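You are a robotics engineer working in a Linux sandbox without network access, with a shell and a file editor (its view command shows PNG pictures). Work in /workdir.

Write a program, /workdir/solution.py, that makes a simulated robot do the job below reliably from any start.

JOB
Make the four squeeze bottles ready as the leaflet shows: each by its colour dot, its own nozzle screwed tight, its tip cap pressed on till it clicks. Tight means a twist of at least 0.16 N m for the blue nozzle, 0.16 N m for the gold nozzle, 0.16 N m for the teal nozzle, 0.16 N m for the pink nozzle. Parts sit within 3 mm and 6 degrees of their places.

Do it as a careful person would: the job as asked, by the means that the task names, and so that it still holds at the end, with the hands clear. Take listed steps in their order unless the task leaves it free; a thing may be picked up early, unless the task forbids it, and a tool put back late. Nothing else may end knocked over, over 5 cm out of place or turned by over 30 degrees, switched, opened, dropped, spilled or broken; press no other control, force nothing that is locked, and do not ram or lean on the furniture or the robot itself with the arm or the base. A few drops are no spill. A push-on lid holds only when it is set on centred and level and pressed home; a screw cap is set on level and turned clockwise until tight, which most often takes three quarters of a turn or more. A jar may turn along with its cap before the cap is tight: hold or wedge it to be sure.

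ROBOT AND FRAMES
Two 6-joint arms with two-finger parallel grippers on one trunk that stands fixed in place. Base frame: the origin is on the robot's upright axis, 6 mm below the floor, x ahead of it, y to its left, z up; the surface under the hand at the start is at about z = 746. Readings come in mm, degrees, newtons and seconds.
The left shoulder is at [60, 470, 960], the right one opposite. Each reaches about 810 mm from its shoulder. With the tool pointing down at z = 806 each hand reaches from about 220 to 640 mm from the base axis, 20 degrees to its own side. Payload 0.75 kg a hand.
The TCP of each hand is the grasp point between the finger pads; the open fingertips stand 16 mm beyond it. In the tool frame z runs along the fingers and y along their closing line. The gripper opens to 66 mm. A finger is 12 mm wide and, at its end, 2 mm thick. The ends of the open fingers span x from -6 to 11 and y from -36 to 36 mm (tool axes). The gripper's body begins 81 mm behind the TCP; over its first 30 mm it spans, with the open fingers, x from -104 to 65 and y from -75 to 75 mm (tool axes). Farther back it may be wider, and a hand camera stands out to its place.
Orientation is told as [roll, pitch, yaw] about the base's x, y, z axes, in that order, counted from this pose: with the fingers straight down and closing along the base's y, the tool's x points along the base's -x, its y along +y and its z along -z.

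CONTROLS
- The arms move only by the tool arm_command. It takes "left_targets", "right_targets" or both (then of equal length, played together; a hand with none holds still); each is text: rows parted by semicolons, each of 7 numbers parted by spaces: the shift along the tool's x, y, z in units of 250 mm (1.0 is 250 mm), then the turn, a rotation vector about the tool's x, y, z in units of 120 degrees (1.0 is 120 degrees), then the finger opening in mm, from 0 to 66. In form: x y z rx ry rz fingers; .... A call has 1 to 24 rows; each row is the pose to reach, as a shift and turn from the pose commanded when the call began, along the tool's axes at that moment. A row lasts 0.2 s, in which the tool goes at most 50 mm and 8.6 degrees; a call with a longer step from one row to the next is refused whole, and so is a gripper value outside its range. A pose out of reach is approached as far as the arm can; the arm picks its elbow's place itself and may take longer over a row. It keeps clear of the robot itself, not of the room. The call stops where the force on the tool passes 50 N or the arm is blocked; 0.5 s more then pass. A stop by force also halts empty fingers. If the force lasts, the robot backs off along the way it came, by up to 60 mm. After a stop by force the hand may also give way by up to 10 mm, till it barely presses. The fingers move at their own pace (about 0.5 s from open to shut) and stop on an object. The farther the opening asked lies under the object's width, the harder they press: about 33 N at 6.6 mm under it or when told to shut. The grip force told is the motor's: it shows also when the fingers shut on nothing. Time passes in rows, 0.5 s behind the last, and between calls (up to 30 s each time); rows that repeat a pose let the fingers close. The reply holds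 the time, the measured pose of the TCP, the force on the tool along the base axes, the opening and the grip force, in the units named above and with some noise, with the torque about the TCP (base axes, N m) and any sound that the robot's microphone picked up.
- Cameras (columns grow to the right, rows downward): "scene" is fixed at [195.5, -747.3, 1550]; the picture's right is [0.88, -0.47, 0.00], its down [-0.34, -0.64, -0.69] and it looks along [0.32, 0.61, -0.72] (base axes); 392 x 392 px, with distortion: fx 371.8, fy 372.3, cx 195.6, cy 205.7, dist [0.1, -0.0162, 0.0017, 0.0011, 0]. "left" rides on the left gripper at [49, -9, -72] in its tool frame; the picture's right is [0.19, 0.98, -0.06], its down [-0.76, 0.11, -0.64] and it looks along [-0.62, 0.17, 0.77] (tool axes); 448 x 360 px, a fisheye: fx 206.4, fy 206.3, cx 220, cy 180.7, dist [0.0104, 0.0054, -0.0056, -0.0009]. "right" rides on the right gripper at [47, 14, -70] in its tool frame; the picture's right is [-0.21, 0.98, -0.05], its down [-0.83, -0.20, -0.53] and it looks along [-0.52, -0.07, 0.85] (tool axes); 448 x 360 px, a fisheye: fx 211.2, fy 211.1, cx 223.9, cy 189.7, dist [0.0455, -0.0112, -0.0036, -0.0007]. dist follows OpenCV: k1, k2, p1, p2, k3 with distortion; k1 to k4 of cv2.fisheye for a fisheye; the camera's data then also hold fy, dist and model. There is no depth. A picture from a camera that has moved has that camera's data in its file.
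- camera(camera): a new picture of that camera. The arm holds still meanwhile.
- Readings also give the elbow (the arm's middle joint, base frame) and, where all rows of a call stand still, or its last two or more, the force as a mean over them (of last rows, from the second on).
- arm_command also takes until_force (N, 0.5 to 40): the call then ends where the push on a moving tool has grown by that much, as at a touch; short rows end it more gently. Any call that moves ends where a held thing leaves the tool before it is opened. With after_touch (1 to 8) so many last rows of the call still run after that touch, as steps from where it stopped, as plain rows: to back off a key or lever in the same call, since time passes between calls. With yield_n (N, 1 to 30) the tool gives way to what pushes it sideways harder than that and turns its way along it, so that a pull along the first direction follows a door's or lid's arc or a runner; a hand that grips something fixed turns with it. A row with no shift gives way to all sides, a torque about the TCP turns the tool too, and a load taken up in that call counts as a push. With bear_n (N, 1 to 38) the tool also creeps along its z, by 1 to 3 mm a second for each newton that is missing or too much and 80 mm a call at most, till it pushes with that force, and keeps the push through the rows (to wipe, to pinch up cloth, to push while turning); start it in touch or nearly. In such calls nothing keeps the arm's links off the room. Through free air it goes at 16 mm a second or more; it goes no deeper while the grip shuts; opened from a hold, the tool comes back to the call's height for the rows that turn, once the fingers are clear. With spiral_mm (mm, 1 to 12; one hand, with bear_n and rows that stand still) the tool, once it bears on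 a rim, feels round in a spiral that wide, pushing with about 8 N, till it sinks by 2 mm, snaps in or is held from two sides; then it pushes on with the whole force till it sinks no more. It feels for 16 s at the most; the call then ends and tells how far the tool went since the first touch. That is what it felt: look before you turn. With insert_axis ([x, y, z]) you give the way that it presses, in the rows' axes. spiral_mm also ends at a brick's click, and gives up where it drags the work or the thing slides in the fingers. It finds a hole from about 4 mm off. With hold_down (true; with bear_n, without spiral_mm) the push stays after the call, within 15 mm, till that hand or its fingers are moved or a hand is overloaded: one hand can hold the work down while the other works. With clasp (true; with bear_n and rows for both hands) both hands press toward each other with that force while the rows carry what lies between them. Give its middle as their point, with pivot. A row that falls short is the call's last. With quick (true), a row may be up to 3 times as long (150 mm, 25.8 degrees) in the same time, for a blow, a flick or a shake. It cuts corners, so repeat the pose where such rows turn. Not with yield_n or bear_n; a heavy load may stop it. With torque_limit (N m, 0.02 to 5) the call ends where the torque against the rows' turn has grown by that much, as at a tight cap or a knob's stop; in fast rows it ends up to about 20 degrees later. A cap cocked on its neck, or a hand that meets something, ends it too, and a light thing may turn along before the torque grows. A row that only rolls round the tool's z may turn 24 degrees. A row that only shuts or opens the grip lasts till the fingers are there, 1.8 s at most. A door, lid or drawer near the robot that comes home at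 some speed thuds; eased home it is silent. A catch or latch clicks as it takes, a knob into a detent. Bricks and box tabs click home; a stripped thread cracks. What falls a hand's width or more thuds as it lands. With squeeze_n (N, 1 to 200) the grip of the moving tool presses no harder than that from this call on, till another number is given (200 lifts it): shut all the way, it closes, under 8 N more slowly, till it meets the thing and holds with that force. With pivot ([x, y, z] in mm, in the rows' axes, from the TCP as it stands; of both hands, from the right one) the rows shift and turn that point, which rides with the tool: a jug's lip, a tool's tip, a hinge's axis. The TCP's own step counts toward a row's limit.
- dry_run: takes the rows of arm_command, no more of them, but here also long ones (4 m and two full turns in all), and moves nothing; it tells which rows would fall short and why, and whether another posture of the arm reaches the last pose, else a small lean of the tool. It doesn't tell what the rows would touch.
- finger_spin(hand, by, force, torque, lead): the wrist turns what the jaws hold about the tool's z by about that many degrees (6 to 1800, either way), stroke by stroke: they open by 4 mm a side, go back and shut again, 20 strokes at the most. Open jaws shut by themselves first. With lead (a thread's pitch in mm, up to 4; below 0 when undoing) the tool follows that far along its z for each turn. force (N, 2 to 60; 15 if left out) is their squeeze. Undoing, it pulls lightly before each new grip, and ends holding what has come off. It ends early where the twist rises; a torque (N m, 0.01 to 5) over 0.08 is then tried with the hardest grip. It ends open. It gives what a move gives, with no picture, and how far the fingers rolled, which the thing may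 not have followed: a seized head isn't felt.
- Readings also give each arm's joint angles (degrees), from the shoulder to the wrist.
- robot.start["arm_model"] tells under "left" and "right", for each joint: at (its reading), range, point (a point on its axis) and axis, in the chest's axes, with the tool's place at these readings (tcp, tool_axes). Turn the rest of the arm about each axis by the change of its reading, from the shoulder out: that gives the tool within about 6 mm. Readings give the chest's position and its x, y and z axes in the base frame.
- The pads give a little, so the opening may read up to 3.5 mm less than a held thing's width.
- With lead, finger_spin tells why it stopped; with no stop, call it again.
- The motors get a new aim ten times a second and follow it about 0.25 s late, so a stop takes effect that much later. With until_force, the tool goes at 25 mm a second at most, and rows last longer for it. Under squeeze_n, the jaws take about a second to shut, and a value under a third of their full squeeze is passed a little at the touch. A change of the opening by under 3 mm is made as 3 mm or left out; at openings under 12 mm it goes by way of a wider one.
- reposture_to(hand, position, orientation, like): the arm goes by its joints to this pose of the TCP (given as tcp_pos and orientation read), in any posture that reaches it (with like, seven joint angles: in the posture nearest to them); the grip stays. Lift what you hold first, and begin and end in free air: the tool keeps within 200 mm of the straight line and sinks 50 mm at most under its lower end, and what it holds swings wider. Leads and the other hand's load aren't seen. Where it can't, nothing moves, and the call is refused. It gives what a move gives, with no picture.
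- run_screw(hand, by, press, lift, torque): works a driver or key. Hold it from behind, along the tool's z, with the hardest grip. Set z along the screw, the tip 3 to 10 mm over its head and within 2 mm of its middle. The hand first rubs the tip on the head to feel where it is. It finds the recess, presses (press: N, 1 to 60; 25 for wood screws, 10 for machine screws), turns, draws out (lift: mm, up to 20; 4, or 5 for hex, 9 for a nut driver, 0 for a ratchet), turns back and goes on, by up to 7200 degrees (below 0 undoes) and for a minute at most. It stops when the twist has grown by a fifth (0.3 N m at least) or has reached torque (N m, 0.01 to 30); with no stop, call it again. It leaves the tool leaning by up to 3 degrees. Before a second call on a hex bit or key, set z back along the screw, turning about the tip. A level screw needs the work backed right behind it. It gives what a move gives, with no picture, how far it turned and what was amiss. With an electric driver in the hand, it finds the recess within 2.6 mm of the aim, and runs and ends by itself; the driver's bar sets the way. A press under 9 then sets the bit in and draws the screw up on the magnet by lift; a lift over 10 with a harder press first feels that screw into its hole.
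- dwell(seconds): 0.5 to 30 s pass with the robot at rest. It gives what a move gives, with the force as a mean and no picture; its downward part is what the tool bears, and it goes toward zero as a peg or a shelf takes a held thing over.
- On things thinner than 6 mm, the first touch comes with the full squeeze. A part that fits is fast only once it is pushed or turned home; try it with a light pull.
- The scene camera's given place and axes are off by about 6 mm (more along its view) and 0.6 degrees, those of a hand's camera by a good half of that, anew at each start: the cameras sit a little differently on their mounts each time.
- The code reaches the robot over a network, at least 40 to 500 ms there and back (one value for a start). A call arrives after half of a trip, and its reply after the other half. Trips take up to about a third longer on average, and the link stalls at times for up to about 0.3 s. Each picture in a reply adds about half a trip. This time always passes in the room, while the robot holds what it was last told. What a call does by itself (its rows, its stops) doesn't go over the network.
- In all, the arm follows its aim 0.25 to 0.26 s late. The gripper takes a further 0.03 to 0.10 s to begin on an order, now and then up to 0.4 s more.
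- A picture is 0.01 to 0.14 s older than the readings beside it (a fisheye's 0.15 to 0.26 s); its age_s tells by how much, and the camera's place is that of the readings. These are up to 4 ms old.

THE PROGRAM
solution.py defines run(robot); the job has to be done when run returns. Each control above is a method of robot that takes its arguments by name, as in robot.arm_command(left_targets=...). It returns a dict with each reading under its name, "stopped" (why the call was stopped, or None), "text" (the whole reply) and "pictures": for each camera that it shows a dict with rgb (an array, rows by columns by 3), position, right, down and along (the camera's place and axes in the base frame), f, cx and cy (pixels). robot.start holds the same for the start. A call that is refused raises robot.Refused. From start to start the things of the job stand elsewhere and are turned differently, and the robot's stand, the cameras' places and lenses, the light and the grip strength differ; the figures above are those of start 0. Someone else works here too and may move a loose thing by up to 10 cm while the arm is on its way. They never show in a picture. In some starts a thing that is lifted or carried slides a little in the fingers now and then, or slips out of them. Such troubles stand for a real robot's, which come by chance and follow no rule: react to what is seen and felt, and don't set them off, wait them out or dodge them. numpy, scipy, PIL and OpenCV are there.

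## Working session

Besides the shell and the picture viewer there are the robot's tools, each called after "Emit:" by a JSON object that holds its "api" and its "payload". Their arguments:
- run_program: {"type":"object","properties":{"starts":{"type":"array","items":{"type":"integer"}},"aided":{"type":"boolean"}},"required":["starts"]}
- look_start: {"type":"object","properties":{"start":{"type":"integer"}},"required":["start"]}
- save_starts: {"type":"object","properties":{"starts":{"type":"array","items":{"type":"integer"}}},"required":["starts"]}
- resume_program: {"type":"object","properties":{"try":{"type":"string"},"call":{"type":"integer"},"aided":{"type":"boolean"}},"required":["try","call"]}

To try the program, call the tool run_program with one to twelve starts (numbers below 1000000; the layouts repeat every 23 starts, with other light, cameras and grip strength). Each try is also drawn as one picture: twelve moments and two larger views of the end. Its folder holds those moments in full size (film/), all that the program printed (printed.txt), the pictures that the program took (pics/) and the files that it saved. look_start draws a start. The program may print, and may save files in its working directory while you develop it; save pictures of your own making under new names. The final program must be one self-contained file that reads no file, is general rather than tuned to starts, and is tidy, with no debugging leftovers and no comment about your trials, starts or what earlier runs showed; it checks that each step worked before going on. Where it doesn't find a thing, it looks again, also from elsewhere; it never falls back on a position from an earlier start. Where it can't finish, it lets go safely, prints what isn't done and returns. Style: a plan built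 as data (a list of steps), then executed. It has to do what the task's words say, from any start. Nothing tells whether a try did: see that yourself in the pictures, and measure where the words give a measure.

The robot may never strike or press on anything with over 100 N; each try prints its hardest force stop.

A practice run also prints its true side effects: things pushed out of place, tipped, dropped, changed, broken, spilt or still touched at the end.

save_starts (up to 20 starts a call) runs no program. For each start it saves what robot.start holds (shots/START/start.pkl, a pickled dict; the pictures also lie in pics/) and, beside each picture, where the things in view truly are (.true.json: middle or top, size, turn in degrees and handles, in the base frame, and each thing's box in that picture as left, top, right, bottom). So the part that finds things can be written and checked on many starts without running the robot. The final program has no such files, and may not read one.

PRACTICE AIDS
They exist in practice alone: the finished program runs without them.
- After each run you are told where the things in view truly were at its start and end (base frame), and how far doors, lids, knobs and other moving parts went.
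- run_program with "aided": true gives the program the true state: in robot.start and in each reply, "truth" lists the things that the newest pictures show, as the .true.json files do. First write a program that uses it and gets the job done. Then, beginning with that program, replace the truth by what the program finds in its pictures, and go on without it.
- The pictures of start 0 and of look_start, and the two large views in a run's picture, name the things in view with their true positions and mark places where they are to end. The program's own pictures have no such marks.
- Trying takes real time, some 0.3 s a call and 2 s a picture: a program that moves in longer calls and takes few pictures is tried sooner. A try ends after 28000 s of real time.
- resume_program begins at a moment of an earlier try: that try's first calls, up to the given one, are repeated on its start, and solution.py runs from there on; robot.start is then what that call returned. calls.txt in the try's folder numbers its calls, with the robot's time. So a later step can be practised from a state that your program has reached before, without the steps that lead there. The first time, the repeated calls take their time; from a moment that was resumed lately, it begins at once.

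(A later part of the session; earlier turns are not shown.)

```bash
cd /workdir; cat src/p1_geometry.py src/p2_kinematics.py src/p3_views.py
```

```text
"""Readies four squeeze bottles: each into its pocket, nozzle screwed tight, tip cap clicked on.

The hands first calibrate themselves on the holder and survey the table. The job is then a list of
steps; every step looks for its part, carries it (with regrasps or a change of hands where reach or
the part's attitude call for it), fits it and checks the result. Units are mm, degrees and newtons.
"""
import itertools
from dataclasses import dataclass, field
from functools import cached_property, lru_cache

import cv2
import numpy as np
from scipy.linalg import block_diag
from scipy.spatial import ConvexHull
from scipy.spatial.transform import Rotation

HANDS = ("left", "right")
COLOURS = ("pink", "teal", "gold", "blue")
UP = np.array([0.0, 0.0, 1.0])


class Setback(Exception):
    """A step did not work out; it may be tried again."""


class NoWay(Setback):
    """An arm cannot get to a place without touching something."""


# ------------------------------------------------------------------------------------------------
# Geometry. Poses are 4 x 4 matrices; all helpers also take stacks of them.
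# ------------------------------------------------------------------------------------------------

def norm(v):
    return np.linalg.norm(v, axis=-1)


def unit(v):
    return v / (norm(v)[..., None] + 1e-12)


def turn(vector):
    vector = np.asarray(vector, float)
    matrices = Rotation.from_rotvec(vector.reshape(-1, 3), degrees=True).as_matrix()
    return matrices.reshape(vector.shape[:-1] + (3, 3))


def turn_vector(matrix):
    return Rotation.from_matrix(matrix.reshape(-1, 3, 3)).as_rotvec(degrees=True).reshape(matrix.shape[:-1])


def about(axis, angle):
    """The rotation about the axis "x", "y" or "z"."""
    k = "xyz".index(axis)
    i, j = (k + 1) % 3, (k + 2) % 3
    angle = np.radians(angle)
    matrix = np.zeros(np.shape(angle) + (3, 3))
    matrix[..., k, k] = 1
    matrix[..., i, i] = matrix[..., j, j] = np.cos(angle)
    matrix[..., j, i] = np.sin(angle)
    matrix[..., i, j] = -np.sin(angle)
    return matrix


def frame(position=(0, 0, 0), rotation=np.eye(3)):
    position = np.asarray(position, float)
    pose = np.zeros(np.broadcast_shapes(position.shape[:-1], rotation.shape[:-2]) + (4, 4))
    pose[..., :3, :3], pose[..., :3, 3], pose[..., 3, 3] = rotation, position, 1
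    return pose


def place(pose):
    return pose[..., :3, 3]


def axes(pose):
    return pose[..., :3, :3]


def inverse(pose):
    back = axes(pose).swapaxes(-1, -2)
    return frame(-(back @ place(pose)[..., None])[..., 0], back)


def carry(pose, points):
    """Rows of points from the pose's frame into the frame that the pose is given in."""
    return np.asarray(points, float) @ axes(pose).swapaxes(-1, -2) + place(pose)[..., None, :]


def shifted(pose, shift):
    return frame(place(pose) + shift, axes(pose))


def nudged(pose, change):
    """The pose shifted by change[:3] and turned by change[3:] about its own origin."""
    return frame(place(pose) + change[..., :3], turn(change[..., 3:]) @ axes(pose))


def gap(pose, other):
    """The nudge that takes other to pose."""
    return np.concatenate([place(pose) - place(other), turn_vector(axes(pose) @ axes(other).swapaxes(-1, -2))], -1)


def heading(v):
    return np.degrees(np.arctan2(v[..., 1], v[..., 0]))


def lean(pose):
    """The angle between the pose's z axis and straight up."""
    return np.degrees(np.arccos(np.clip(pose[..., 2, 2], -1, 1)))


def wrap(angle, period=360):
    return (angle + period / 2) % period - period / 2


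def tool_axes(azimuth, tilt, roll=0):
    """The tool pointing down, rolled about itself, then with its fingers swung towards the azimuth."""
    return about("z", azimuth) @ about("y", np.negative(tilt)) @ about("z", roll) @ about("y", 180)


def grid(*values):
    """All combinations of the values, one to a row."""
    return np.stack(np.meshgrid(*values, indexing="ij"), -1).reshape(-1, len(values)).astype(float)


# ------------------------------------------------------------------------------------------------
# Kinematics
# ------------------------------------------------------------------------------------------------

UPPER_ARM, FOREARM, HAND_LENGTH, ELBOW_CRANK = 305.85, 300.0, 199.7, 11.23

# What the readings miss, and how large each part is expected to be.
ERROR_SIZES = np.concatenate([
    [0.4, 0.3, 0.4, 1.5, 1.5, 1.5],      # zero of each joint
    [0.3, 0.3, 0.3, 0.4, 0.4, 0.3],      # drift of each joint per radian
    [0.3, 0.3, 0.3, 0.3],                # sag of shoulder, elbow, forearm and wrist
    [3.0, 3.0, 3.0, 0.5, 0.5, 0.5],      # place of the arm on the trunk
    [3.0, 3.0, 4.0, 0.35, 0.35, 0.35],   # place of the camera on the hand
])


class Kinematics:
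    """One arm's geometry, with what calibration has learnt about its errors."""

    def __init__(self, shoulder, camera_mount):
        self.shoulder, self.camera_mount = np.array(shoulder, float), camera_mount
        self.errors = np.zeros(len(ERROR_SIZES))

    def links(self, q):
        """The poses of elbow, wrist and tool."""
        waist = about("z", q[..., 0])
        elbow = self.shoulder + UPPER_ARM * (waist @ about("y", q[..., 1] + ELBOW_CRANK))[..., 2]
        forearm = waist @ about("y", q[..., 1] + q[..., 2])
        wrist = frame(elbow + FOREARM * forearm[..., 2], forearm @ about("z", q[..., 3]))
        tool = axes(wrist) @ about("y", q[..., 4]) @ about("z", q[..., 5])
        return frame(elbow, forearm), wrist, frame(place(wrist) + HAND_LENGTH * tool[..., 2], tool)

    def read_pose(self, q):
        return self.links(q)[2]

    def read_joints(self, pose):
        """The joints at which the robot would read this pose; NaN where it is out of reach."""
        wrist = place(pose) - HAND_LENGTH * pose[..., :3, 2] - self.shoulder
        cosine = (norm(wrist) ** 2 - UPPER_ARM ** 2 - FOREARM ** 2) / (2 * UPPER_ARM * FOREARM)
        bend = np.arccos(np.where(np.abs(cosine) < 1.01, np.clip(cosine, -1, 1), np.nan))
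        raised = (np.arctan2(norm(wrist[..., :2]), wrist[..., 2])
                  - np.arctan2(FOREARM * np.sin(bend), UPPER_ARM + FOREARM * np.cos(bend)))
        waist, raised, bend = heading(wrist), np.degrees(raised), np.degrees(bend)
        rest = (about("z", waist) @ about("y", raised + bend)).swapaxes(-1, -2) @ axes(pose)
        return np.stack([waist, raised - ELBOW_CRANK, bend + ELBOW_CRANK, heading(rest[..., 2]), lean(rest),
                         heading(rest[..., 2, :] * [-1, 1, 1])], -1)

    def loads(self, q):
        """The hand's weight on each joint, about 1 where it has its full leverage."""
        elbow, wrist, tool = self.links(q)
        mass = place(wrist) + 100 * tool[..., :3, 2]
        hinges = [(self.shoulder, UP, 500), (self.shoulder, elbow[..., :3, 1], 500), (place(elbow), elbow[..., :3, 1], 300),
                  *((place(wrist), axis, 100) for axis in (wrist[..., :3, 2], wrist[..., :3, 1], tool[..., :3, 2]))]
        return np.stack([np.cross(mass - at, axis)[..., 2] / lever for at, axis, lever in hinges], -1)

    def true_pose(self, q, errors=None):
        errors = self.errors if errors is None else errors
        loads = self.loads(q)
        q = q + errors[..., 0:6] + errors[..., 6:12] * np.radians(q - [0, 30, 70, 0, 60, 0])
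        q[..., 1:5] += errors[..., 12:16] * loads[..., 1:5]
        base = frame(self.shoulder)
        return nudged(base, errors[..., 16:22]) @ inverse(base) @ self.read_pose(q)

    def true_mount(self, errors=None):
        return nudged(self.camera_mount, (self.errors if errors is None else errors)[..., 22:28])

    def joints_for(self, pose):
        """The joint readings at which the tool truly has this pose."""
        q = self.read_joints(pose)
        for _ in range(2):
            q = self.read_joints(pose @ inverse(self.true_pose(q)) @ self.read_pose(q))
        return q


# ------------------------------------------------------------------------------------------------
# Pictures
# ------------------------------------------------------------------------------------------------

# Cross sections of a finger: tool z, its span in x, and its span in y outward from the pad's tip.
FINGER = np.array([[16, -3, 6.5, 0, 1.5], [-30, -22, 16, 3.5, 23], [-42, -29, 26, 4.5, 27], [-76, -27, 22, 6, 28]])
FINGER_LEVELS = (16, 11, 5, -2, -10, -20, -30, -42, -53, -64, -76)


def finger_rings(opening, side, levels):
    """Points round a finger at each of the levels along the tool's z."""
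    sections = np.stack([np.interp(levels, FINGER[::-1, 0], column) for column in FINGER[::-1].T], -1)
    return np.array([grid(np.linspace(x0, x1, 4), side * (opening / 2 + np.array([y0, y1])), [z]) for z, x0, x1, y0, y1 in sections])


def camera_pose(picture):
    rotation = np.array([picture["right"], picture["down"], picture["along"]], float).T
    return frame(picture["position"], turn(turn_vector(rotation)))


def sample(image, pixels, smooth=cv2.INTER_LINEAR):
    pixels = np.asarray(pixels, np.float32)
    if not pixels.size:
        return np.zeros(pixels.shape[:-1] + image.shape[2:], image.dtype)
    flat = pixels.ndim == 2
    values = cv2.remap(image, pixels[None] if flat else pixels, None, smooth)
    return values[0] if flat else values


def fill(mask, pixels, value=1):
    """Paints the convex hull of the pixels."""
    hull = cv2.convexHull(np.clip(pixels, -4000, 4000).astype(np.float32))
    cv2.fillConvexPoly(mask, np.round(hull * 16).astype(np.int32), value, shift=4)


class View:
    """A picture from a hand's fisheye camera, with the state of the hand when it was taken."""

    def __init__(self, picture, kinematics, joints, opening):
        self.kinematics, self.joints, self.opening = kinematics, joints, opening
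        self.focal = np.array([picture["f"], picture["fy"]])
        self.centre = np.array([picture["cx"], picture["cy"]])
        self.lens = np.r_[np.asarray(picture["dist"], float)[::-1], 1]
        self.raw = np.asarray(picture["rgb"], np.uint8)
        self.locate()

    def locate(self):
        """Works out where the camera was, and which pixels the fingers and the lens leave free."""
        self.tool = self.kinematics.true_pose(self.joints)
        self.pose = self.tool @ self.kinematics.true_mount()
        hidden = np.zeros(self.raw.shape[:2], np.uint8)
        for side in (-1, 1):
            rings = self.project(carry(self.tool, finger_rings(self.opening, side, FINGER_LEVELS)))
            for pair in zip(rings, rings[1:]):
                fill(hidden, np.vstack(pair))
        rows, columns = np.indices(hidden.shape)
        off_axis = np.hypot(columns - self.centre[0], rows - self.centre[1])
        radii = off_axis.astype(int).ravel()
        lit = np.bincount(radii, self.rgb.max(2).ravel() > 25) / np.maximum(np.bincount(radii), 1)
        hidden = hidden | (off_axis > np.flatnonzero(lit > 0.2).max() - 2)
        self.free = 1 - cv2.dilate(hidden, np.ones((5, 5)), borderType=cv2.BORDER_CONSTANT, borderValue=1)

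    @property
    @lru_cache(maxsize=8)
    def rgb(self):
        return cv2.GaussianBlur(self.raw.astype(np.float32), (0, 0), 0.7)

    @property
    @lru_cache(maxsize=8)
    def tints(self):
        """For each colour, how strongly each pixel has it, whatever the light and the colour cast."""
        pixels = self.rgb[::4, ::4][self.free[::4, ::4] > 0]
        brightest = pixels.max(1)
        grey = pixels[(pixels.min(1) > 0.78 * brightest) & (brightest > 70) & (brightest < 245)]
        cast = np.median(grey / grey.mean(1, keepdims=True), 0) if len(grey) > 100 else 1
        r, g, b = cv2.split(self.rgb / np.float32(cast))
        top, low = np.maximum(np.maximum(r, g), b) + 12, np.minimum(np.minimum(r, g), b)
        tints = {"blue": np.min([b - r, b - g, 1.5 * b + r - 2.5 * g], 0) / top,
                 "teal": np.min([g - r, 1.15 * b - r, 2.5 * g - 1.5 * r - b], 0) / top,
                 "pink": np.minimum(r - g, 3 * (b - g)) / top,
                 "gold": np.minimum(np.minimum(r, g) - b, 4 * g - 1.7 * r) / (g + 12),
                 "white": 0.5 * low / top + low / 300}
        return {name: np.maximum(tint, 0) for name, tint in tints.items()}

    @cached_property
    def patches(self):
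        """For each colour, the hulls of its patches at several strengths, each with its middle."""
        patches = {colour: [] for colour in COLOURS}
        for colour, found in patches.items():
            for level in (0.3, 0.45, 0.6, 0.72) if colour == "gold" else (0.12, 0.3):
                mask = cv2.morphologyEx((self.tints[colour] > level) * self.free, cv2.MORPH_CLOSE, np.ones((3, 3)))
                for contour in cv2.findContours(mask, cv2.RETR_EXTERNAL, cv2.CHAIN_APPROX_SIMPLE)[0]:
                    hull = cv2.convexHull(contour).astype(np.float32)
                    moments = cv2.moments(hull)
                    if moments["m00"] > 12:
                        found.append((hull, np.array([moments["m10"], moments["m01"]]) / moments["m00"]))
        return patches

    def project(self, points):
        local = (points - place(self.pose)) @ axes(self.pose)
        off = np.hypot(local[..., 0], local[..., 1]) + 1e-9
        angle = np.arctan2(off, local[..., 2])
        bent = angle * np.polyval(self.lens, np.minimum(angle, 1.4) ** 2)
        return local[..., :2] * (bent / off)[..., None] * self.focal + self.centre

    def rays(self, pixels):
        flat = (np.asarray(pixels, float) - self.centre) / self.focal
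        angle = bent = norm(flat)
        for _ in range(6):
            angle = bent / np.polyval(self.lens, np.minimum(angle, 1.4) ** 2)
        return np.concatenate([unit(flat) * np.sin(angle)[..., None], np.cos(angle)[..., None]], -1) @ axes(self.pose).T

    def on_level(self, pixels, height):
        """Where the pixels' rays meet a level plane; very far off for rays that do not."""
        rays = self.rays(pixels)
        return place(self.pose) + rays * ((height - self.pose[2, 3]) / np.minimum(rays[..., 2], -1e-3))[..., None]

    def sees(self, points, mask=None):
        return sample(self.free if mask is None else mask, self.project(points), cv2.INTER_NEAREST) > 0

    def across(self, spot, shift, angle):
        """A spread for fits to this view alone, which hardly tells how far away the spot is."""
        ray = unit(spot - place(self.pose))
        spread = np.diag([shift] * 3 + [angle] * 3).astype(float)
        spread[:3, :3] -= (shift - 0.15) * np.outer(ray, ray)
        return spread

    def without(self, clouds):
        """The free pixels, less those that the hulls of the point clouds cover."""
        mask = self.free.copy()
        for points in clouds:
            ahead = unit(points - place(self.pose)) @ self.pose[:3, 2] > 0.1
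            if ahead.sum() > 2:
                fill(mask, self.project(points[ahead]), 0)
        return mask


@dataclass
class Fit:
    """A shape's pose as fitted to edges."""
    pose: np.ndarray
    information: np.ndarray
    hits: float      # edge points that lie where the shape puts them
    tried: int       # edge points that were in sight

    @property
    def quality(self):
        return self.hits / (self.tried + 4)

    @property
    def sure(self):
        return self.hits > 25 and self.quality > 0.45

    @property
    def refuted(self):
        """Whether the place was well in sight, and the shape is not there."""
        return self.tried > 20 and self.quality < 0.27


def find_edges(shape, pose, view, reach, free, offset):
    """Searches across the shape's outline; gives its points, the edges found, their normals and weights."""
    points, outward, along, kinds = shape.outline(carry(inverse(pose), [place(view.pose)])[0])
    pixels, outer, onward = view.project(carry(pose, np.stack([points, points + 0.1 * outward, points + 0.1 * along]))) + offset
    normals = unit((onward - pixels)[:, ::-1] * [1, -1])
    normals *= np.sign(np.sum(normals * (outer - pixels), 1))[:, None]
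    steps = np.arange(-reach - 2.5, reach + 2.6, 0.5)
    lines = pixels[:, None] + steps[:, None] * normals[:, None]
    clear = sample(free, lines, cv2.INTER_NEAREST) > 0
    middle = len(steps) // 2
    in_sight = clear[:, middle - 2:middle + 3].all(1)
    slope, merit = shape.edge_signal(view, lines, kinds)
    best = 1 + (merit * slope * clear[:, 4:-4])[:, 1:-1].argmax(1)
    rows = np.arange(len(best))
    for _ in range(2):
        best = np.clip(best + np.stack([slope[rows, best + k] for k in (-1, 0, 1)]).argmax(0) - 1, 1, slope.shape[1] - 2)
    before, peak, after = (slope[rows, best + k] for k in (-1, 0, 1))
    across = steps[best + 4] + 0.25 * np.clip((before - after) / np.minimum(before - 2 * peak + after, -1e-6), -2, 2)
    weight = np.clip(peak * merit[rows, best] / 6 - 0.4, 0, 1) * (peak >= np.maximum(before, after))
    return tuple(a[in_sight] for a in (points, pixels + across[:, None] * normals, normals, weight))


def fit_shape(shape, pose, views, spread, reaches=(4, 3, 2, 1.5), masks=None, expected=None):
    """Moves the shape onto its edges in the views.

    spread holds the directions (columns, as nudges) in which the pose may leave the expected one,
    each as long as is usual; six numbers stand for the base axes.
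    """
    spread = np.diag(spread) if np.ndim(spread) == 1 else spread
    prior = np.linalg.inv(spread @ spread.T)
    expected = pose if expected is None else expected
    masks = masks or [view.free for view in views]
    trials = np.vstack([np.zeros(6), 0.01 * np.eye(6)])
    zooms = np.array([view.focal[0] / norm(place(pose) - place(view.pose)) for view in views])     # pixels per mm
    # Views never agree exactly, so each of several may be off by a little in the picture.
    offsets, slack = np.zeros((len(views), 2)), np.repeat(0.4 + 0.5 * zooms, 2) if len(views) > 1 else np.full(2, 1e-3)
    prior = block_diag(prior, np.diag(slack ** -2))
    for reach in reaches:
        edges = [find_edges(shape, pose, view, reach, mask, offset) for view, mask, offset in zip(views, masks, offsets)]
        found = np.concatenate([weight for *_, weight in edges])
        by_offset = block_diag(*(normals for _, _, normals, _ in edges))
        for tolerance in (reach, reach / 2, reach / 3.5):
            poses = nudged(pose, trials)
            misses = np.hstack([np.sum((view.project(carry(poses, points)) + offset - pixels) * normals, -1)
                                for view, offset, (points, pixels, normals, _) in zip(views, offsets, edges)])
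            slopes = np.vstack([(misses[1:] - misses[0]) / 0.01, by_offset.T])
            weight = found / (1 + (misses[0] / tolerance) ** 2) ** 2 / 0.4 ** 2
            information = slopes * weight @ slopes.T
            step = np.linalg.solve(information + prior, slopes * weight @ misses[0] + prior @ np.r_[gap(pose, expected), offsets.ravel()])
            pose, offsets = nudged(pose, -step[:6]), offsets - step[6:].reshape(-1, 2)
    leeway = np.repeat(np.hypot(0.75, 0.35 * zooms), [len(weight) for *_, weight in edges])
    return Fit(pose, information[:6, :6], np.sum(found * np.exp(-(misses[0] / leeway) ** 2)), len(found))
```

```bash
cd /workdir; cat src/p9_planning.py src/pb_plan.py
```

```text
# ------------------------------------------------------------------------------------------------
# Choosing hands, grasps and the places where a part is put down on its way
# ------------------------------------------------------------------------------------------------

HOVER = 45.0
REGRASP_COST = 8.0


def way_out(tool):
    """Upward, as nearly as the fingers can slide along what is between them."""
    closing = tool[..., :3, 1]
    return unit(UP - closing * closing[..., 2:])


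def cheapest(costs):
    return np.unravel_index(np.argmin(costs), np.shape(costs))


def rate_grasps(scene, arm, part, pose, grasps, lenience=0.0):
    """For each grasp and each turn about the part's axis: the cost of holding it there, and the tool's pose."""
    tools = part.alike(pose) @ inverse(np.array([grasp.grip for grasp in grasps]))[:, None]
    costs = np.full(tools.shape[:2], np.inf)
    openings = np.array([grasp.opening for grasp in grasps])
    height = part.floor(pose) - scene.table
    floor_error = 0 if scene.holder_block().distance(place(pose) - height * UP) < part.top / 2 else wrap(height, BOARD)
    for opening in set(openings):
        rows, columns = np.nonzero((openings == opening)[:, None] & (lean(tools) > 98 - lenience))
        tool = tools[rows, columns]
        q, above = arm.kinematics.joints_for(np.stack([tool, shifted(tool, HOVER * way_out(tool))]))
        slack = np.minimum(joint_room(q), joint_room(above)) + min(lenience, 3)
        good = (slack > 1) & (np.abs(q - above).max(-1) < 40)
        if good.any():
            room = scene.clearance(arm, q[good], opening, [part], floor_error) + lenience
            costs[rows[good], columns[good]] = np.where(room > 1.5, 30 / np.clip(room, 1, 8) + 40 / (np.minimum(slack[good], 30) + 4), np.inf)
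    return costs + 20 * np.abs(tools[..., 2, 1]) + [[grasp.cost] for grasp in grasps], tools


def best_grasp(scene, part, grasps, lenience=0.0, ahead=0.0):
    """The arm, the grasp and the tool's pose that cost least where the part is, with what lies ahead of each grasp."""
    costs, tools = zip(*(rate_grasps(scene, arm, part, part.pose, grasps, lenience) for arm in scene.arms))
    costs = np.add(costs, np.expand_dims(ahead, -1))
    if costs.min() == np.inf:
        raise Setback(f"there is no way to handle the {part}")
    hand, grasp, spin = cheapest(costs)
    return scene.arms[hand], grasps[grasp], tools[hand][grasp, spin]


def resting_poses(scene, part):
    """Poses on free, even spots: between the arms, and in easy reach of each."""
    spots = grid(range(240, 620, 12), range(-480, 481, 12), [0])
    spots[:, 2] = scene.ground(spots)
    room = np.min([block.distance(spots + 10 * UP) for block in scene.blocks([part])], 0)
    merit = np.minimum(room, 90) + 10 * np.minimum(scene.flat[scene.cells(spots)], part.top + 14)
    attitudes = np.vstack([grid([0] if part.round else [0, 30, 60], [0]), grid(range(0, 360, 60), [90])])
    rotations = about("z", attitudes[:, 0]) @ about("y", attitudes[:, 1])
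    return [pose for wanted in ([320, 0], [400, 230], [400, -230])
            for pose in part.resting(spots[np.argmax(merit - 0.3 * norm(spots[:, :2] - wanted))], rotations)]


class Itinerary:
    """The cheapest way for a part to its seat: in one grasp, or put down and taken anew at stops on the way."""

    def __init__(self, scene, part):
        self.scene, self.part = scene, part
        for self.lenience in (0, 2, 4.5):
            self.stops = [scene.seat(part)]
            self.ahead = np.zeros(1)       # the cost from each stop on
            self.in_hand = self.rate(self.stops[0]) + [grasp.fitting_cost for grasp in part.grasps]
            taking = self.rate(part.pose)
            if (taking + self.in_hand).min() > 36:
                self.add_stops(resting_poses(scene, part))
            if (taking + self.in_hand).min() < np.inf:
                break

    def rate(self, pose):
        return np.array([rate_grasps(self.scene, arm, self.part, pose, self.part.grasps, self.lenience)[0].min(1) for arm in self.scene.arms])

    def add_stops(self, poses):
        costs = np.array([self.rate(pose) for pose in poses])
        for _ in range(4):
            ahead = REGRASP_COST + lean(np.array(poses)) / 30 + (costs + self.in_hand).min((1, 2))
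            self.in_hand = np.minimum(self.in_hand, (costs + ahead[:, None, None]).min(0))
        self.stops, self.ahead = self.stops + poses, np.r_[self.ahead, ahead]

    def how_to_take(self):
        return best_grasp(self.scene, self.part, self.part.grasps, self.lenience, self.in_hand)

    def where_to(self, arm, width):
        """For the grip that the arm has really got: whether it can go on to the seat, and the tool's pose at the next stop."""
        for lenience in (0, 4):
            costs, tools = zip(*(rate_grasps(self.scene, arm, self.part, stop, [Grasp(arm.grip, width)], 2 + lenience) for stop in self.stops))
            costs = np.array(costs)[:, 0] + self.ahead[:, None]
            if costs.min() < np.inf:
                stop, spin = cheapest(costs)
                return stop == 0, tools[stop][0, spin]
            if len(self.stops) == 1:
                self.add_stops(resting_poses(self.scene, self.part))
            self.ahead[1:] = np.minimum(self.ahead[1:], 500)
        raise Setback(f"there is no place to put the {self.part}")


class Stroke:
    """The best arc along which a hand can turn a seated nozzle clockwise, again and again."""

    # N m. The job asks for 0.16; tight is a hard stop, or a lasting twist at which the fingers slip.
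    SNUG, TIGHT, HARD_STOP = 0.11, 0.22, 0.36

    def __init__(self, scene, nozzle):
        grasps, options = nozzle.turning_grasps, []
        for arm in scene.arms:
            costs, tools = rate_grasps(scene, arm, nozzle, shifted(scene.seat(nozzle), (nozzle.sunk - nozzle.THREAD) * UP), grasps)
            q = arm.kinematics.joints_for(tools)
            pace = np.nan_to_num(np.abs(q - np.roll(q, 1, 1)).max(-1), nan=999)
            steps = np.where(pace < 35, np.maximum(costs, np.roll(costs, 1, 1)) + pace / 10, np.inf) + (180 - lean(tools)) / 15
            worst = steps
            for count in range(2, 15):
                worst = np.maximum(worst, np.roll(steps, count - 1, 1))
                options.append((worst.min() + 70 / count, arm, grasps[cheapest(worst)[0]], tools[cheapest(worst)], 10 * count))
        cost, self.arm, self.grasp, self.tool, self.span = min(options, key=lambda option: option[0])
        if cost == np.inf:
            raise Setback(f"there is no room to turn the {nozzle}")
        self.nozzle, self.angle, self.idle = nozzle, 0, None

    def pose(self, angle, push=0.0):
        """The tool's pose that far into the stroke. It follows the thread, and aims lower by the push."""
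        height = self.nozzle.grip_height + (self.span - angle) / 360 * self.nozzle.LEAD - push
        return self.tool @ self.grasp.grip @ frame(np.multiply.outer(height, UP), about("z", np.negative(angle))) @ inverse(self.grasp.grip)

    def move_to(self, angle, push=0.0, bearing=0.0, leeway=0.8):
        self.arm.trace(self.pose(np.linspace(self.angle, angle, int(abs(angle - self.angle) / 3) + 2), push), leeway, bearing)
        self.angle = angle

    def go_back(self):
        self.move_to(0, leeway=1.8)
        self.arm.rest()

    def rehearse(self):
        """Goes through the stroke with open fingers, to learn what the joints' friction reads as."""
        self.idle = []
        for angle in np.linspace(0, self.span, max(self.span // 12, 5) + 1)[1:]:
            self.move_to(angle)
            self.idle.append((angle, self.arm.twist(3 if angle < 40 else 1)))
        self.go_back()

    def twist(self, samples):
        angles, idle = np.transpose(self.idle)
        return self.arm.twist(samples) - np.average(idle, weights=np.exp(-((angles - self.angle) / 12) ** 2))

    def advance(self, step, end, push, bearing):
        """Turns the held nozzle, pausing after each step."""
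        for angle in np.linspace(0, end, int(np.ceil(end / step)) + 1)[1:]:
            self.nozzle.turned += angle - self.angle
            self.move_to(angle, push, bearing)
            yield

    def run_down(self):
        """A light stroke; tells whether the nozzle has come snug."""
        step = 35 if self.nozzle.turned + self.span < 0.75 * self.nozzle.TURNS else 12
        return any(self.twist(1) > self.SNUG - 0.02 and self.twist(4) > self.SNUG for _ in self.advance(step, self.span, 1, 0))

    def wrench(self):
        """A short stroke that bears down, so that the holder does not turn along; tells whether the nozzle is tight."""
        twists, tight = [], False
        for _ in self.advance(2.5, min(self.span, 45), 2, 9):
            twists.append(self.twist(3))
            tight = twists[-1] > self.HARD_STOP or np.sum(twists[-8:]) / 8 > self.TIGHT
            if tight:
                break
        self.arm.ease_off()
        return tight
# ------------------------------------------------------------------------------------------------
# The plan
# ------------------------------------------------------------------------------------------------

PASSES, ROUNDS, ATTEMPTS = 2, 3, 3


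@dataclass
class Step:
    wording: str
    part: Part
    actions: tuple       # methods of the worker, each of which checks its own result
    after: object        # the step that this one builds on, if any
    done: bool = False


def make_plan(scene):
    """The leaflet's three stages, each a list of steps that begins with the pocket hardest to reach."""
    def reach(colour):
        return min(norm(place(scene.seat(scene.parts[Bottle, colour])) - arm.kinematics.shoulder) for arm in scene.arms)

    colours = sorted(COLOURS, key=reach, reverse=True)
    stages = [[None] * len(colours)]
    for kind, wording, actions in ((Bottle, "stand the {} by its dot", (Worker.mount,)),
                                   (Nozzle, "screw the {} on tight", (Worker.mount, Worker.tighten)),
                                   (Cap, "press the {} on till it clicks", (Worker.mount, Worker.click))):
        parts = [scene.parts[kind, colour] for colour in colours]
        stages.append([Step(wording.format(part), part, actions, after) for part, after in zip(parts, stages[-1])])
    return stages[1:]


def attempt(robot, action, *arguments):
    """Tells whether the action went through. A pose or a fit that has no solution raises a ValueError."""
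    try:
        action(*arguments)
    except (Setback, robot.Refused, ValueError) as trouble:
        print(f"Setback: {trouble}")
        return False
    return True


def carry_out(robot, worker, stage):
    """Tries each step a few times, and comes back to it after the others, which may have been in its way."""
    for step in ROUNDS * stage:
        for _ in range(ATTEMPTS):
            if not step.done and (step.after is None or step.after.done):
                step.done = all(attempt(robot, action, worker, step.part) for action in step.actions)
                if not step.done:
                    any(attempt(robot, worker.recover) for _ in range(ATTEMPTS))


def look_back(robot, worker, step):
    """Opens those steps again that a failed one builds on and that no longer hold."""
    while step.after and not step.done:
        step = step.after
        step.done = step.done and attempt(robot, worker.confirm, step.part)


def run(robot):
    worker = Worker(robot)
    if any(attempt(robot, worker.survey) for _ in range(ATTEMPTS)):
        plan = make_plan(worker.scene)
        for _ in range(PASSES):
            for stage in plan:
                carry_out(robot, worker, stage)
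            for step in plan[-1]:
                look_back(robot, worker, step)
        left = [step.wording for stage in plan for step in stage if not step.done]
    else:
        left = ["the whole job"]
    attempt(robot, worker.park)
    print("Not done: " + "; ".join(left) if left else "All four bottles are ready.")
```

```bash
cd /workdir; cat src/pa_work.py
```

```text
# ------------------------------------------------------------------------------------------------
# The handiwork
# ------------------------------------------------------------------------------------------------

SPOKES = about("z", [0, 180, 60, 240, 120, 300, 30, 210, 90, 270, 150, 330])[..., 0]

# Where a part is tried, in turn, round the place where its seat is seen.
PROBES = np.vstack([np.zeros(3), 1.5 * SPOKES[:6], 2.6 * SPOKES[6:], 3.8 * SPOKES])

# A cap clicks only while it is level, so the hardest push also rocks it.
LIGHT_PUSHES = [(force, 0) for force in (2, 4, 6)]
CAP_PUSHES = [(force, 0) for force in range(6, 35, 4)] + [(34, shift) for shift in (*2 * SPOKES[:6], 0)]


class Worker(Scout):
    def reach_over(self, arm, part, grasp, tool):
        """Brings the open hand over the part; gives the tool's pose for the grasp as a last look corrects it."""
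        if arm.load:
            raise Setback(f"the {arm.side} hand is not free")
        arm.set_fingers(grasp.opening or 40)     # shut fingers would hide the part
        self.go(arm, arm.kinematics.joints_for(shifted(tool, HOVER * way_out(tool))))
        view, spot = arm.look(), place(part.pose)
        if part.seated:
            shift = self.scene.sight_stack(part.colour, view)
            shift, there = shift + place(part.pose) - spot, True
        else:
            fit = fit_shape(part.shape, part.pose, [view], view.across(spot, 3, 0.3), (8, 5, 3, 2, 1.5), [self.scene.open_to(view, spot, [part])])
            shift, there = place(fit.pose) - spot, fit.quality > 0.3
            part.pose = shifted(part.pose, shift * there)
        if not there or norm(shift) > 5:
            grasp.cost += 2
            raise Setback(f"the {part} has moved")
        return shifted(tool, shift)

    def close_on(self, arm, part, grasp, tool, squeeze):
        """Brings the open fingers round the part and shuts them."""
        if norm(place(arm.pose) - place(tool)) > 15:
            arm.slide(shifted(tool, 6 * way_out(tool)))
        arm.settle(tool)
        arm.set_fingers(0, squeeze)
        if not -4.5 < arm.opening - grasp.width < 2.5:
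            grasp.cost += 5
            raise Setback(f"the fingers did not get a proper hold of the {part}")

    def release(self, arm, part):
        """Opens the fingers, again and again if the part is seen to cling to one of them."""
        width = arm.opening
        for again in range(4):
            if again:
                arm.set_fingers(0, 8)
            for more in (5, 15):
                arm.set_fingers(min(width + more, WIDE_OPEN))
            view, spot = arm.look(), place(part.pose)
            closing = view.tool[:3, 1]
            stayed, *clinging = (fit_shape(part.shape, shifted(part.pose, side * closing), [view], view.across(spot, 1.5, 2), (8, 5, 3, 2, 1.5))
                                 for side in (0, -7, 7))
            if not any(fit.sure and fit.quality > max(stayed.quality - 0.05, 0.55) and abs((place(fit.pose) - spot) @ closing) > 4.5 for fit in clinging):
                return

    def let_go(self, arm, part=None):
        """Opens the fingers and draws them off upward."""
        if arm.load:
            part, arm.load = arm.load, None
            part.pose = part.at_rest(arm.pose @ arm.grip)
        if arm.asked_opening == 0 and part:
            self.release(arm, part)
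        elif arm.asked_opening == 0:
            arm.set_fingers(np.clip(arm.opening + 15, 30, WIDE_OPEN))
        self.rise(arm, way_out(arm.pose))

    def rise(self, arm, way=UP):
        for distance in (HOVER, HOVER / 2):
            target = shifted(arm.pose, distance * way)
            if joint_room(arm.kinematics.joints_for(target)) > -6:
                return arm.slide(target)
        arm.swing([arm.joints - [0, 5, 0, 0, 0, 0]])

    def check_hold(self, arm):
        """Makes sure that the part is still between the fingers."""
        part = arm.load
        if arm.opening < 2.5:
            part.pose = arm.load = None
            raise Setback(f"the {part} has slipped out of the fingers")

    def check_grip(self, arm):
        """Measures how the part sits in the fingers, where it may have slid; gives the view."""
        self.check_hold(arm)
        part, view = arm.load, arm.look()
        expected = view.tool @ arm.grip
        downs = -way_out(view.tool), -axes(expected) @ axes(part.pose).T @ way_out(part.pose @ inverse(arm.grip))
        unmoved = fit_shape(part.shape, expected, [view], view.across(place(view.tool), 1.0, 0.4), (5, 3, 2, 1.5))
        options = [(unmoved.quality + 0.13, unmoved.pose)]
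        for down, distance in itertools.product(unit(np.linspace(*downs, 3)), (3, 7, 12)):
            sliding = np.kron(np.eye(2), np.c_[np.cross(view.tool[:3, 1], down), view.tool[:3, 1], down]) * [1, 0.5, 4, 0.5, 3, 0.5]
            slid = fit_shape(part.shape, shifted(expected, distance * down), [view], sliding, (8, 5, 3, 2, 1.5))
            plain = norm(np.cross(place(slid.pose) - place(unmoved.pose), unit(place(expected) - place(view.pose)))) > 2.2
            options.append((slid.quality - 0.12 * (not plain), slid.pose))     # a slide along the line of sight is easily imagined
        part.pose = max(options, key=lambda option: option[0])[1]
        arm.grip = inverse(view.tool) @ part.pose
        return view

    def pick_up(self, arm, part, grasp, tool):
        self.close_on(arm, part, grasp, self.reach_over(arm, part, grasp, tool), LIGHT_GRIP)
        change = gap(part.nearest_alike(inverse(arm.pose) @ part.pose, grasp.grip), grasp.grip)
        arm.load, arm.grip = part, nudged(grasp.grip, change * [1, 0, 1, 0, 1, 0])     # the pads square up the rest
        part.pose = arm.pose @ arm.grip
        self.rise(arm)
        self.check_grip(arm)

    def put_down(self, arm, tool):
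        pose = tool @ arm.grip
        self.go(arm, arm.kinematics.joints_for(shifted(tool, 30 * UP)))
        self.check_grip(arm)
        arm.lower(shifted(pose @ inverse(arm.grip), -1.5 * UP), 1.5)
        arm.ease_off()
        self.let_go(arm)

    def sight_seat(self, arm, view):
        """With the part held over its seat: the tool's pose that puts it there, from one picture of both."""
        part = arm.load
        shift = self.scene.sight_stack(part.colour, view)
        return part.nearest_alike(shifted(self.scene.seat(part), shift), view.tool @ arm.grip) @ inverse(arm.grip)

    def came_along(self, part, view, lift):
        """Whether what is under the held part has been lifted with it, which shows that the two are joined."""
        scene = self.scene
        return bool(scene.stack(part.colour)) and (scene.fit_stack(part.colour, view, 1, lift).quality
                                                   > scene.fit_stack(part.colour, view, 1).quality + 0.1)

    def feel_way_in(self, arm):
        """Lowers the held part at one place after the other until it goes in; gives the tool's pose for its seat."""
        part = arm.load
        entry = part.ENTRY * part.scale
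        view, arm.sounds = self.check_grip(arm), ""
        for probe in PROBES:
            tool = self.sight_seat(arm, view)
            height = arm.lower(shifted(tool, probe), entry)
            if height < entry - max(3.5, entry / 4) or arm.clicked:
                return tool
            touch = arm.pose
            arm.settle(shifted(touch, 13 * UP), 1.5)
            view = self.check_grip(arm)
            if self.came_along(part, view, place(view.tool) - place(touch)):
                arm.lower(shifted(touch, -UP), 1)
                return touch
            if height > entry + 7:
                break
        raise Setback(f"the {part} does not go in")

    def set_in_place(self, arm, tool):
        part = arm.load
        self.go(arm, arm.kinematics.joints_for(shifted(tool, (part.ENTRY + 17) * UP)))
        arm.slide(shifted(tool, (part.ENTRY + 13) * UP))
        self.push_home(arm, part, self.feel_way_in(arm))
        self.let_go(arm)
        self.confirm(part, arm)

    def push_home(self, arm, part, tool):
        """Presses a cap until it clicks or the fingers slide down on it, and anything else lightly."""
        if isinstance(part, Cap):
            arm.set_fingers(0)
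            try:
                arm.press(CAP_PUSHES, lambda: arm.clicked or arm.height_over(tool) < -4)
            finally:
                part.fast = arm.clicked
        else:
            arm.press(LIGHT_PUSHES, lambda: arm.height_over(tool) < -3)

    def mount(self, part):
        """Gets the part to its seat."""
        for _ in range(6):
            seat = place(self.scene.seat(part))
            if part.pose is None and not self.review(self.free_arms(seat)[0], part):
                self.find(part, seat)
            if not part.seated:
                part.fast, part.turned = False, 0
                self.inspect(part)
            if part.seated:
                return
            itinerary = Itinerary(self.scene, part)
            arm, grasp, tool = itinerary.how_to_take()
            self.pick_up(arm, part, grasp, tool)
            arrives, tool = itinerary.where_to(arm, grasp.width)
            (self.set_in_place if arrives else self.put_down)(arm, tool)
        if not part.seated:
            raise Setback(f"the {part} has not got to its place")

    def tighten(self, nozzle):
        """Runs the nozzle down until it is snug, then tightens it in a short stroke of its own."""
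        if nozzle.fast:
            return
        stroke = Stroke(self.scene, nozzle)
        arm, stops = stroke.arm, 0
        stroke.tool = self.reach_over(arm, nozzle, stroke.grasp, stroke.tool)
        arm.slide(stroke.pose(0))
        stroke.rehearse()
        for _ in range(900 // stroke.span + 8):
            firm = stops > 0 or nozzle.turned > 1.2 * nozzle.TURNS
            self.close_on(arm, nozzle, stroke.grasp, stroke.pose(0), FULL_GRIP if firm else LIGHT_GRIP)
            stopped = stroke.wrench() if firm else stroke.run_down()
            stops, early = stops + 1 if stopped else 0, nozzle.turned < 0.75 * nozzle.TURNS
            nozzle.fast = firm and stops > 3 * early
            slipping = firm and not stopped and (nozzle.turned > 1.2 * nozzle.TURNS or stroke.twist(4) > stroke.SNUG)
            # Too low down, a fingertip rubs on the bottle and stops the stroke early; too high up, the fingers slip.
            nozzle.grip_height = np.clip(nozzle.grip_height + (stopped and early) - 1.5 * slipping, -4, 3)
            if nozzle.fast or slipping:
                break
            if firm:
                self.release(arm, nozzle)
            else:
                arm.set_fingers(stroke.grasp.opening)
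            stroke.go_back()
        self.let_go(arm, nozzle)
        if not (self.review(arm, nozzle) and nozzle.fast):
            raise Setback(f"the {nozzle} has not come tight")

    def pry_off(self, arm, cap):
        """Rocks and opens the fingers just over the cap until it is seen to stand free: a fingertip may have dug into it."""
        raised, tips = shifted(arm.pose, 9 * UP), frame([2.7, 0, 14])
        rocked = nudged(raised @ tips, np.outer([8, 15, -8, -15], np.r_[0, 0, 0, unit(np.cross(raised[:3, 1], UP))])) @ inverse(tips)
        rocked = [pose for pose, q in zip(rocked, arm.kinematics.joints_for(rocked))
                  if joint_room(q) > -4 and self.scene.clearance(arm, q[None], 0, [cap])[0] > 1]
        for _ in range(3):
            arm.set_fingers(0, 8)
            for pose in (raised, *rocked, raised):
                arm.slide(pose, free=False)
            for opening in (5, 15, 30):
                arm.set_fingers(opening)
            fit = self.scene.fit_stack(cap.colour, arm.look(), 1.5)
            if fit.quality > 0.32 and norm(place(fit.pose) - place(cap.pose)) < 4:
                return

    def click(self, cap):
        """Presses a cap that is on its tip but has not clicked, with the ends of the shut fingers."""
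        if cap.fast:
            return
        arm, grasp, tool = best_grasp(self.scene, cap, cap.pressing_grasps)
        tool, arm.sounds = self.reach_over(arm, cap, grasp, tool), ""
        arm.set_fingers(0)
        arm.settle(shifted(tool, 9 * UP))
        arm.lower(tool, 3)
        self.push_home(arm, cap, tool)
        self.pry_off(arm, cap)
        self.rise(arm)
        if not (self.review(arm, cap) and cap.fast):
            raise Setback(f"the {cap} has not clicked")

    def recover(self):
        """After a setback: lifts the hands away, makes sure of the holder's place and puts down what is held."""
        for arm in self.arms:
            if arm.load:
                self.check_hold(arm)     # fingers that have shut beside a part must open before they rise
                self.rise(arm)
                self.check_grip(arm)
            elif arm.asked_opening == 0 or self.scene.clearance(arm, arm.joints[None], arm.opening)[0] < 15:
                self.let_go(arm)
        self.find_holder()
        for arm in self.arms:
            if arm.load:
                itinerary = Itinerary(self.scene, arm.load)
                itinerary.ahead[0] = np.inf
                self.put_down(arm, itinerary.where_to(arm, arm.opening)[1])

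    def park(self):
        """Takes the hands out of the way; what is still held is first lowered onto whatever is under it."""
        for arm in self.arms:
            if arm.load:
                arm.lower(shifted(arm.pose, (self.scene.table - arm.load.floor(arm.pose @ arm.grip)) * UP), np.inf)
                self.let_go(arm)
            arm.swing(self.route(arm, arm.home))
```

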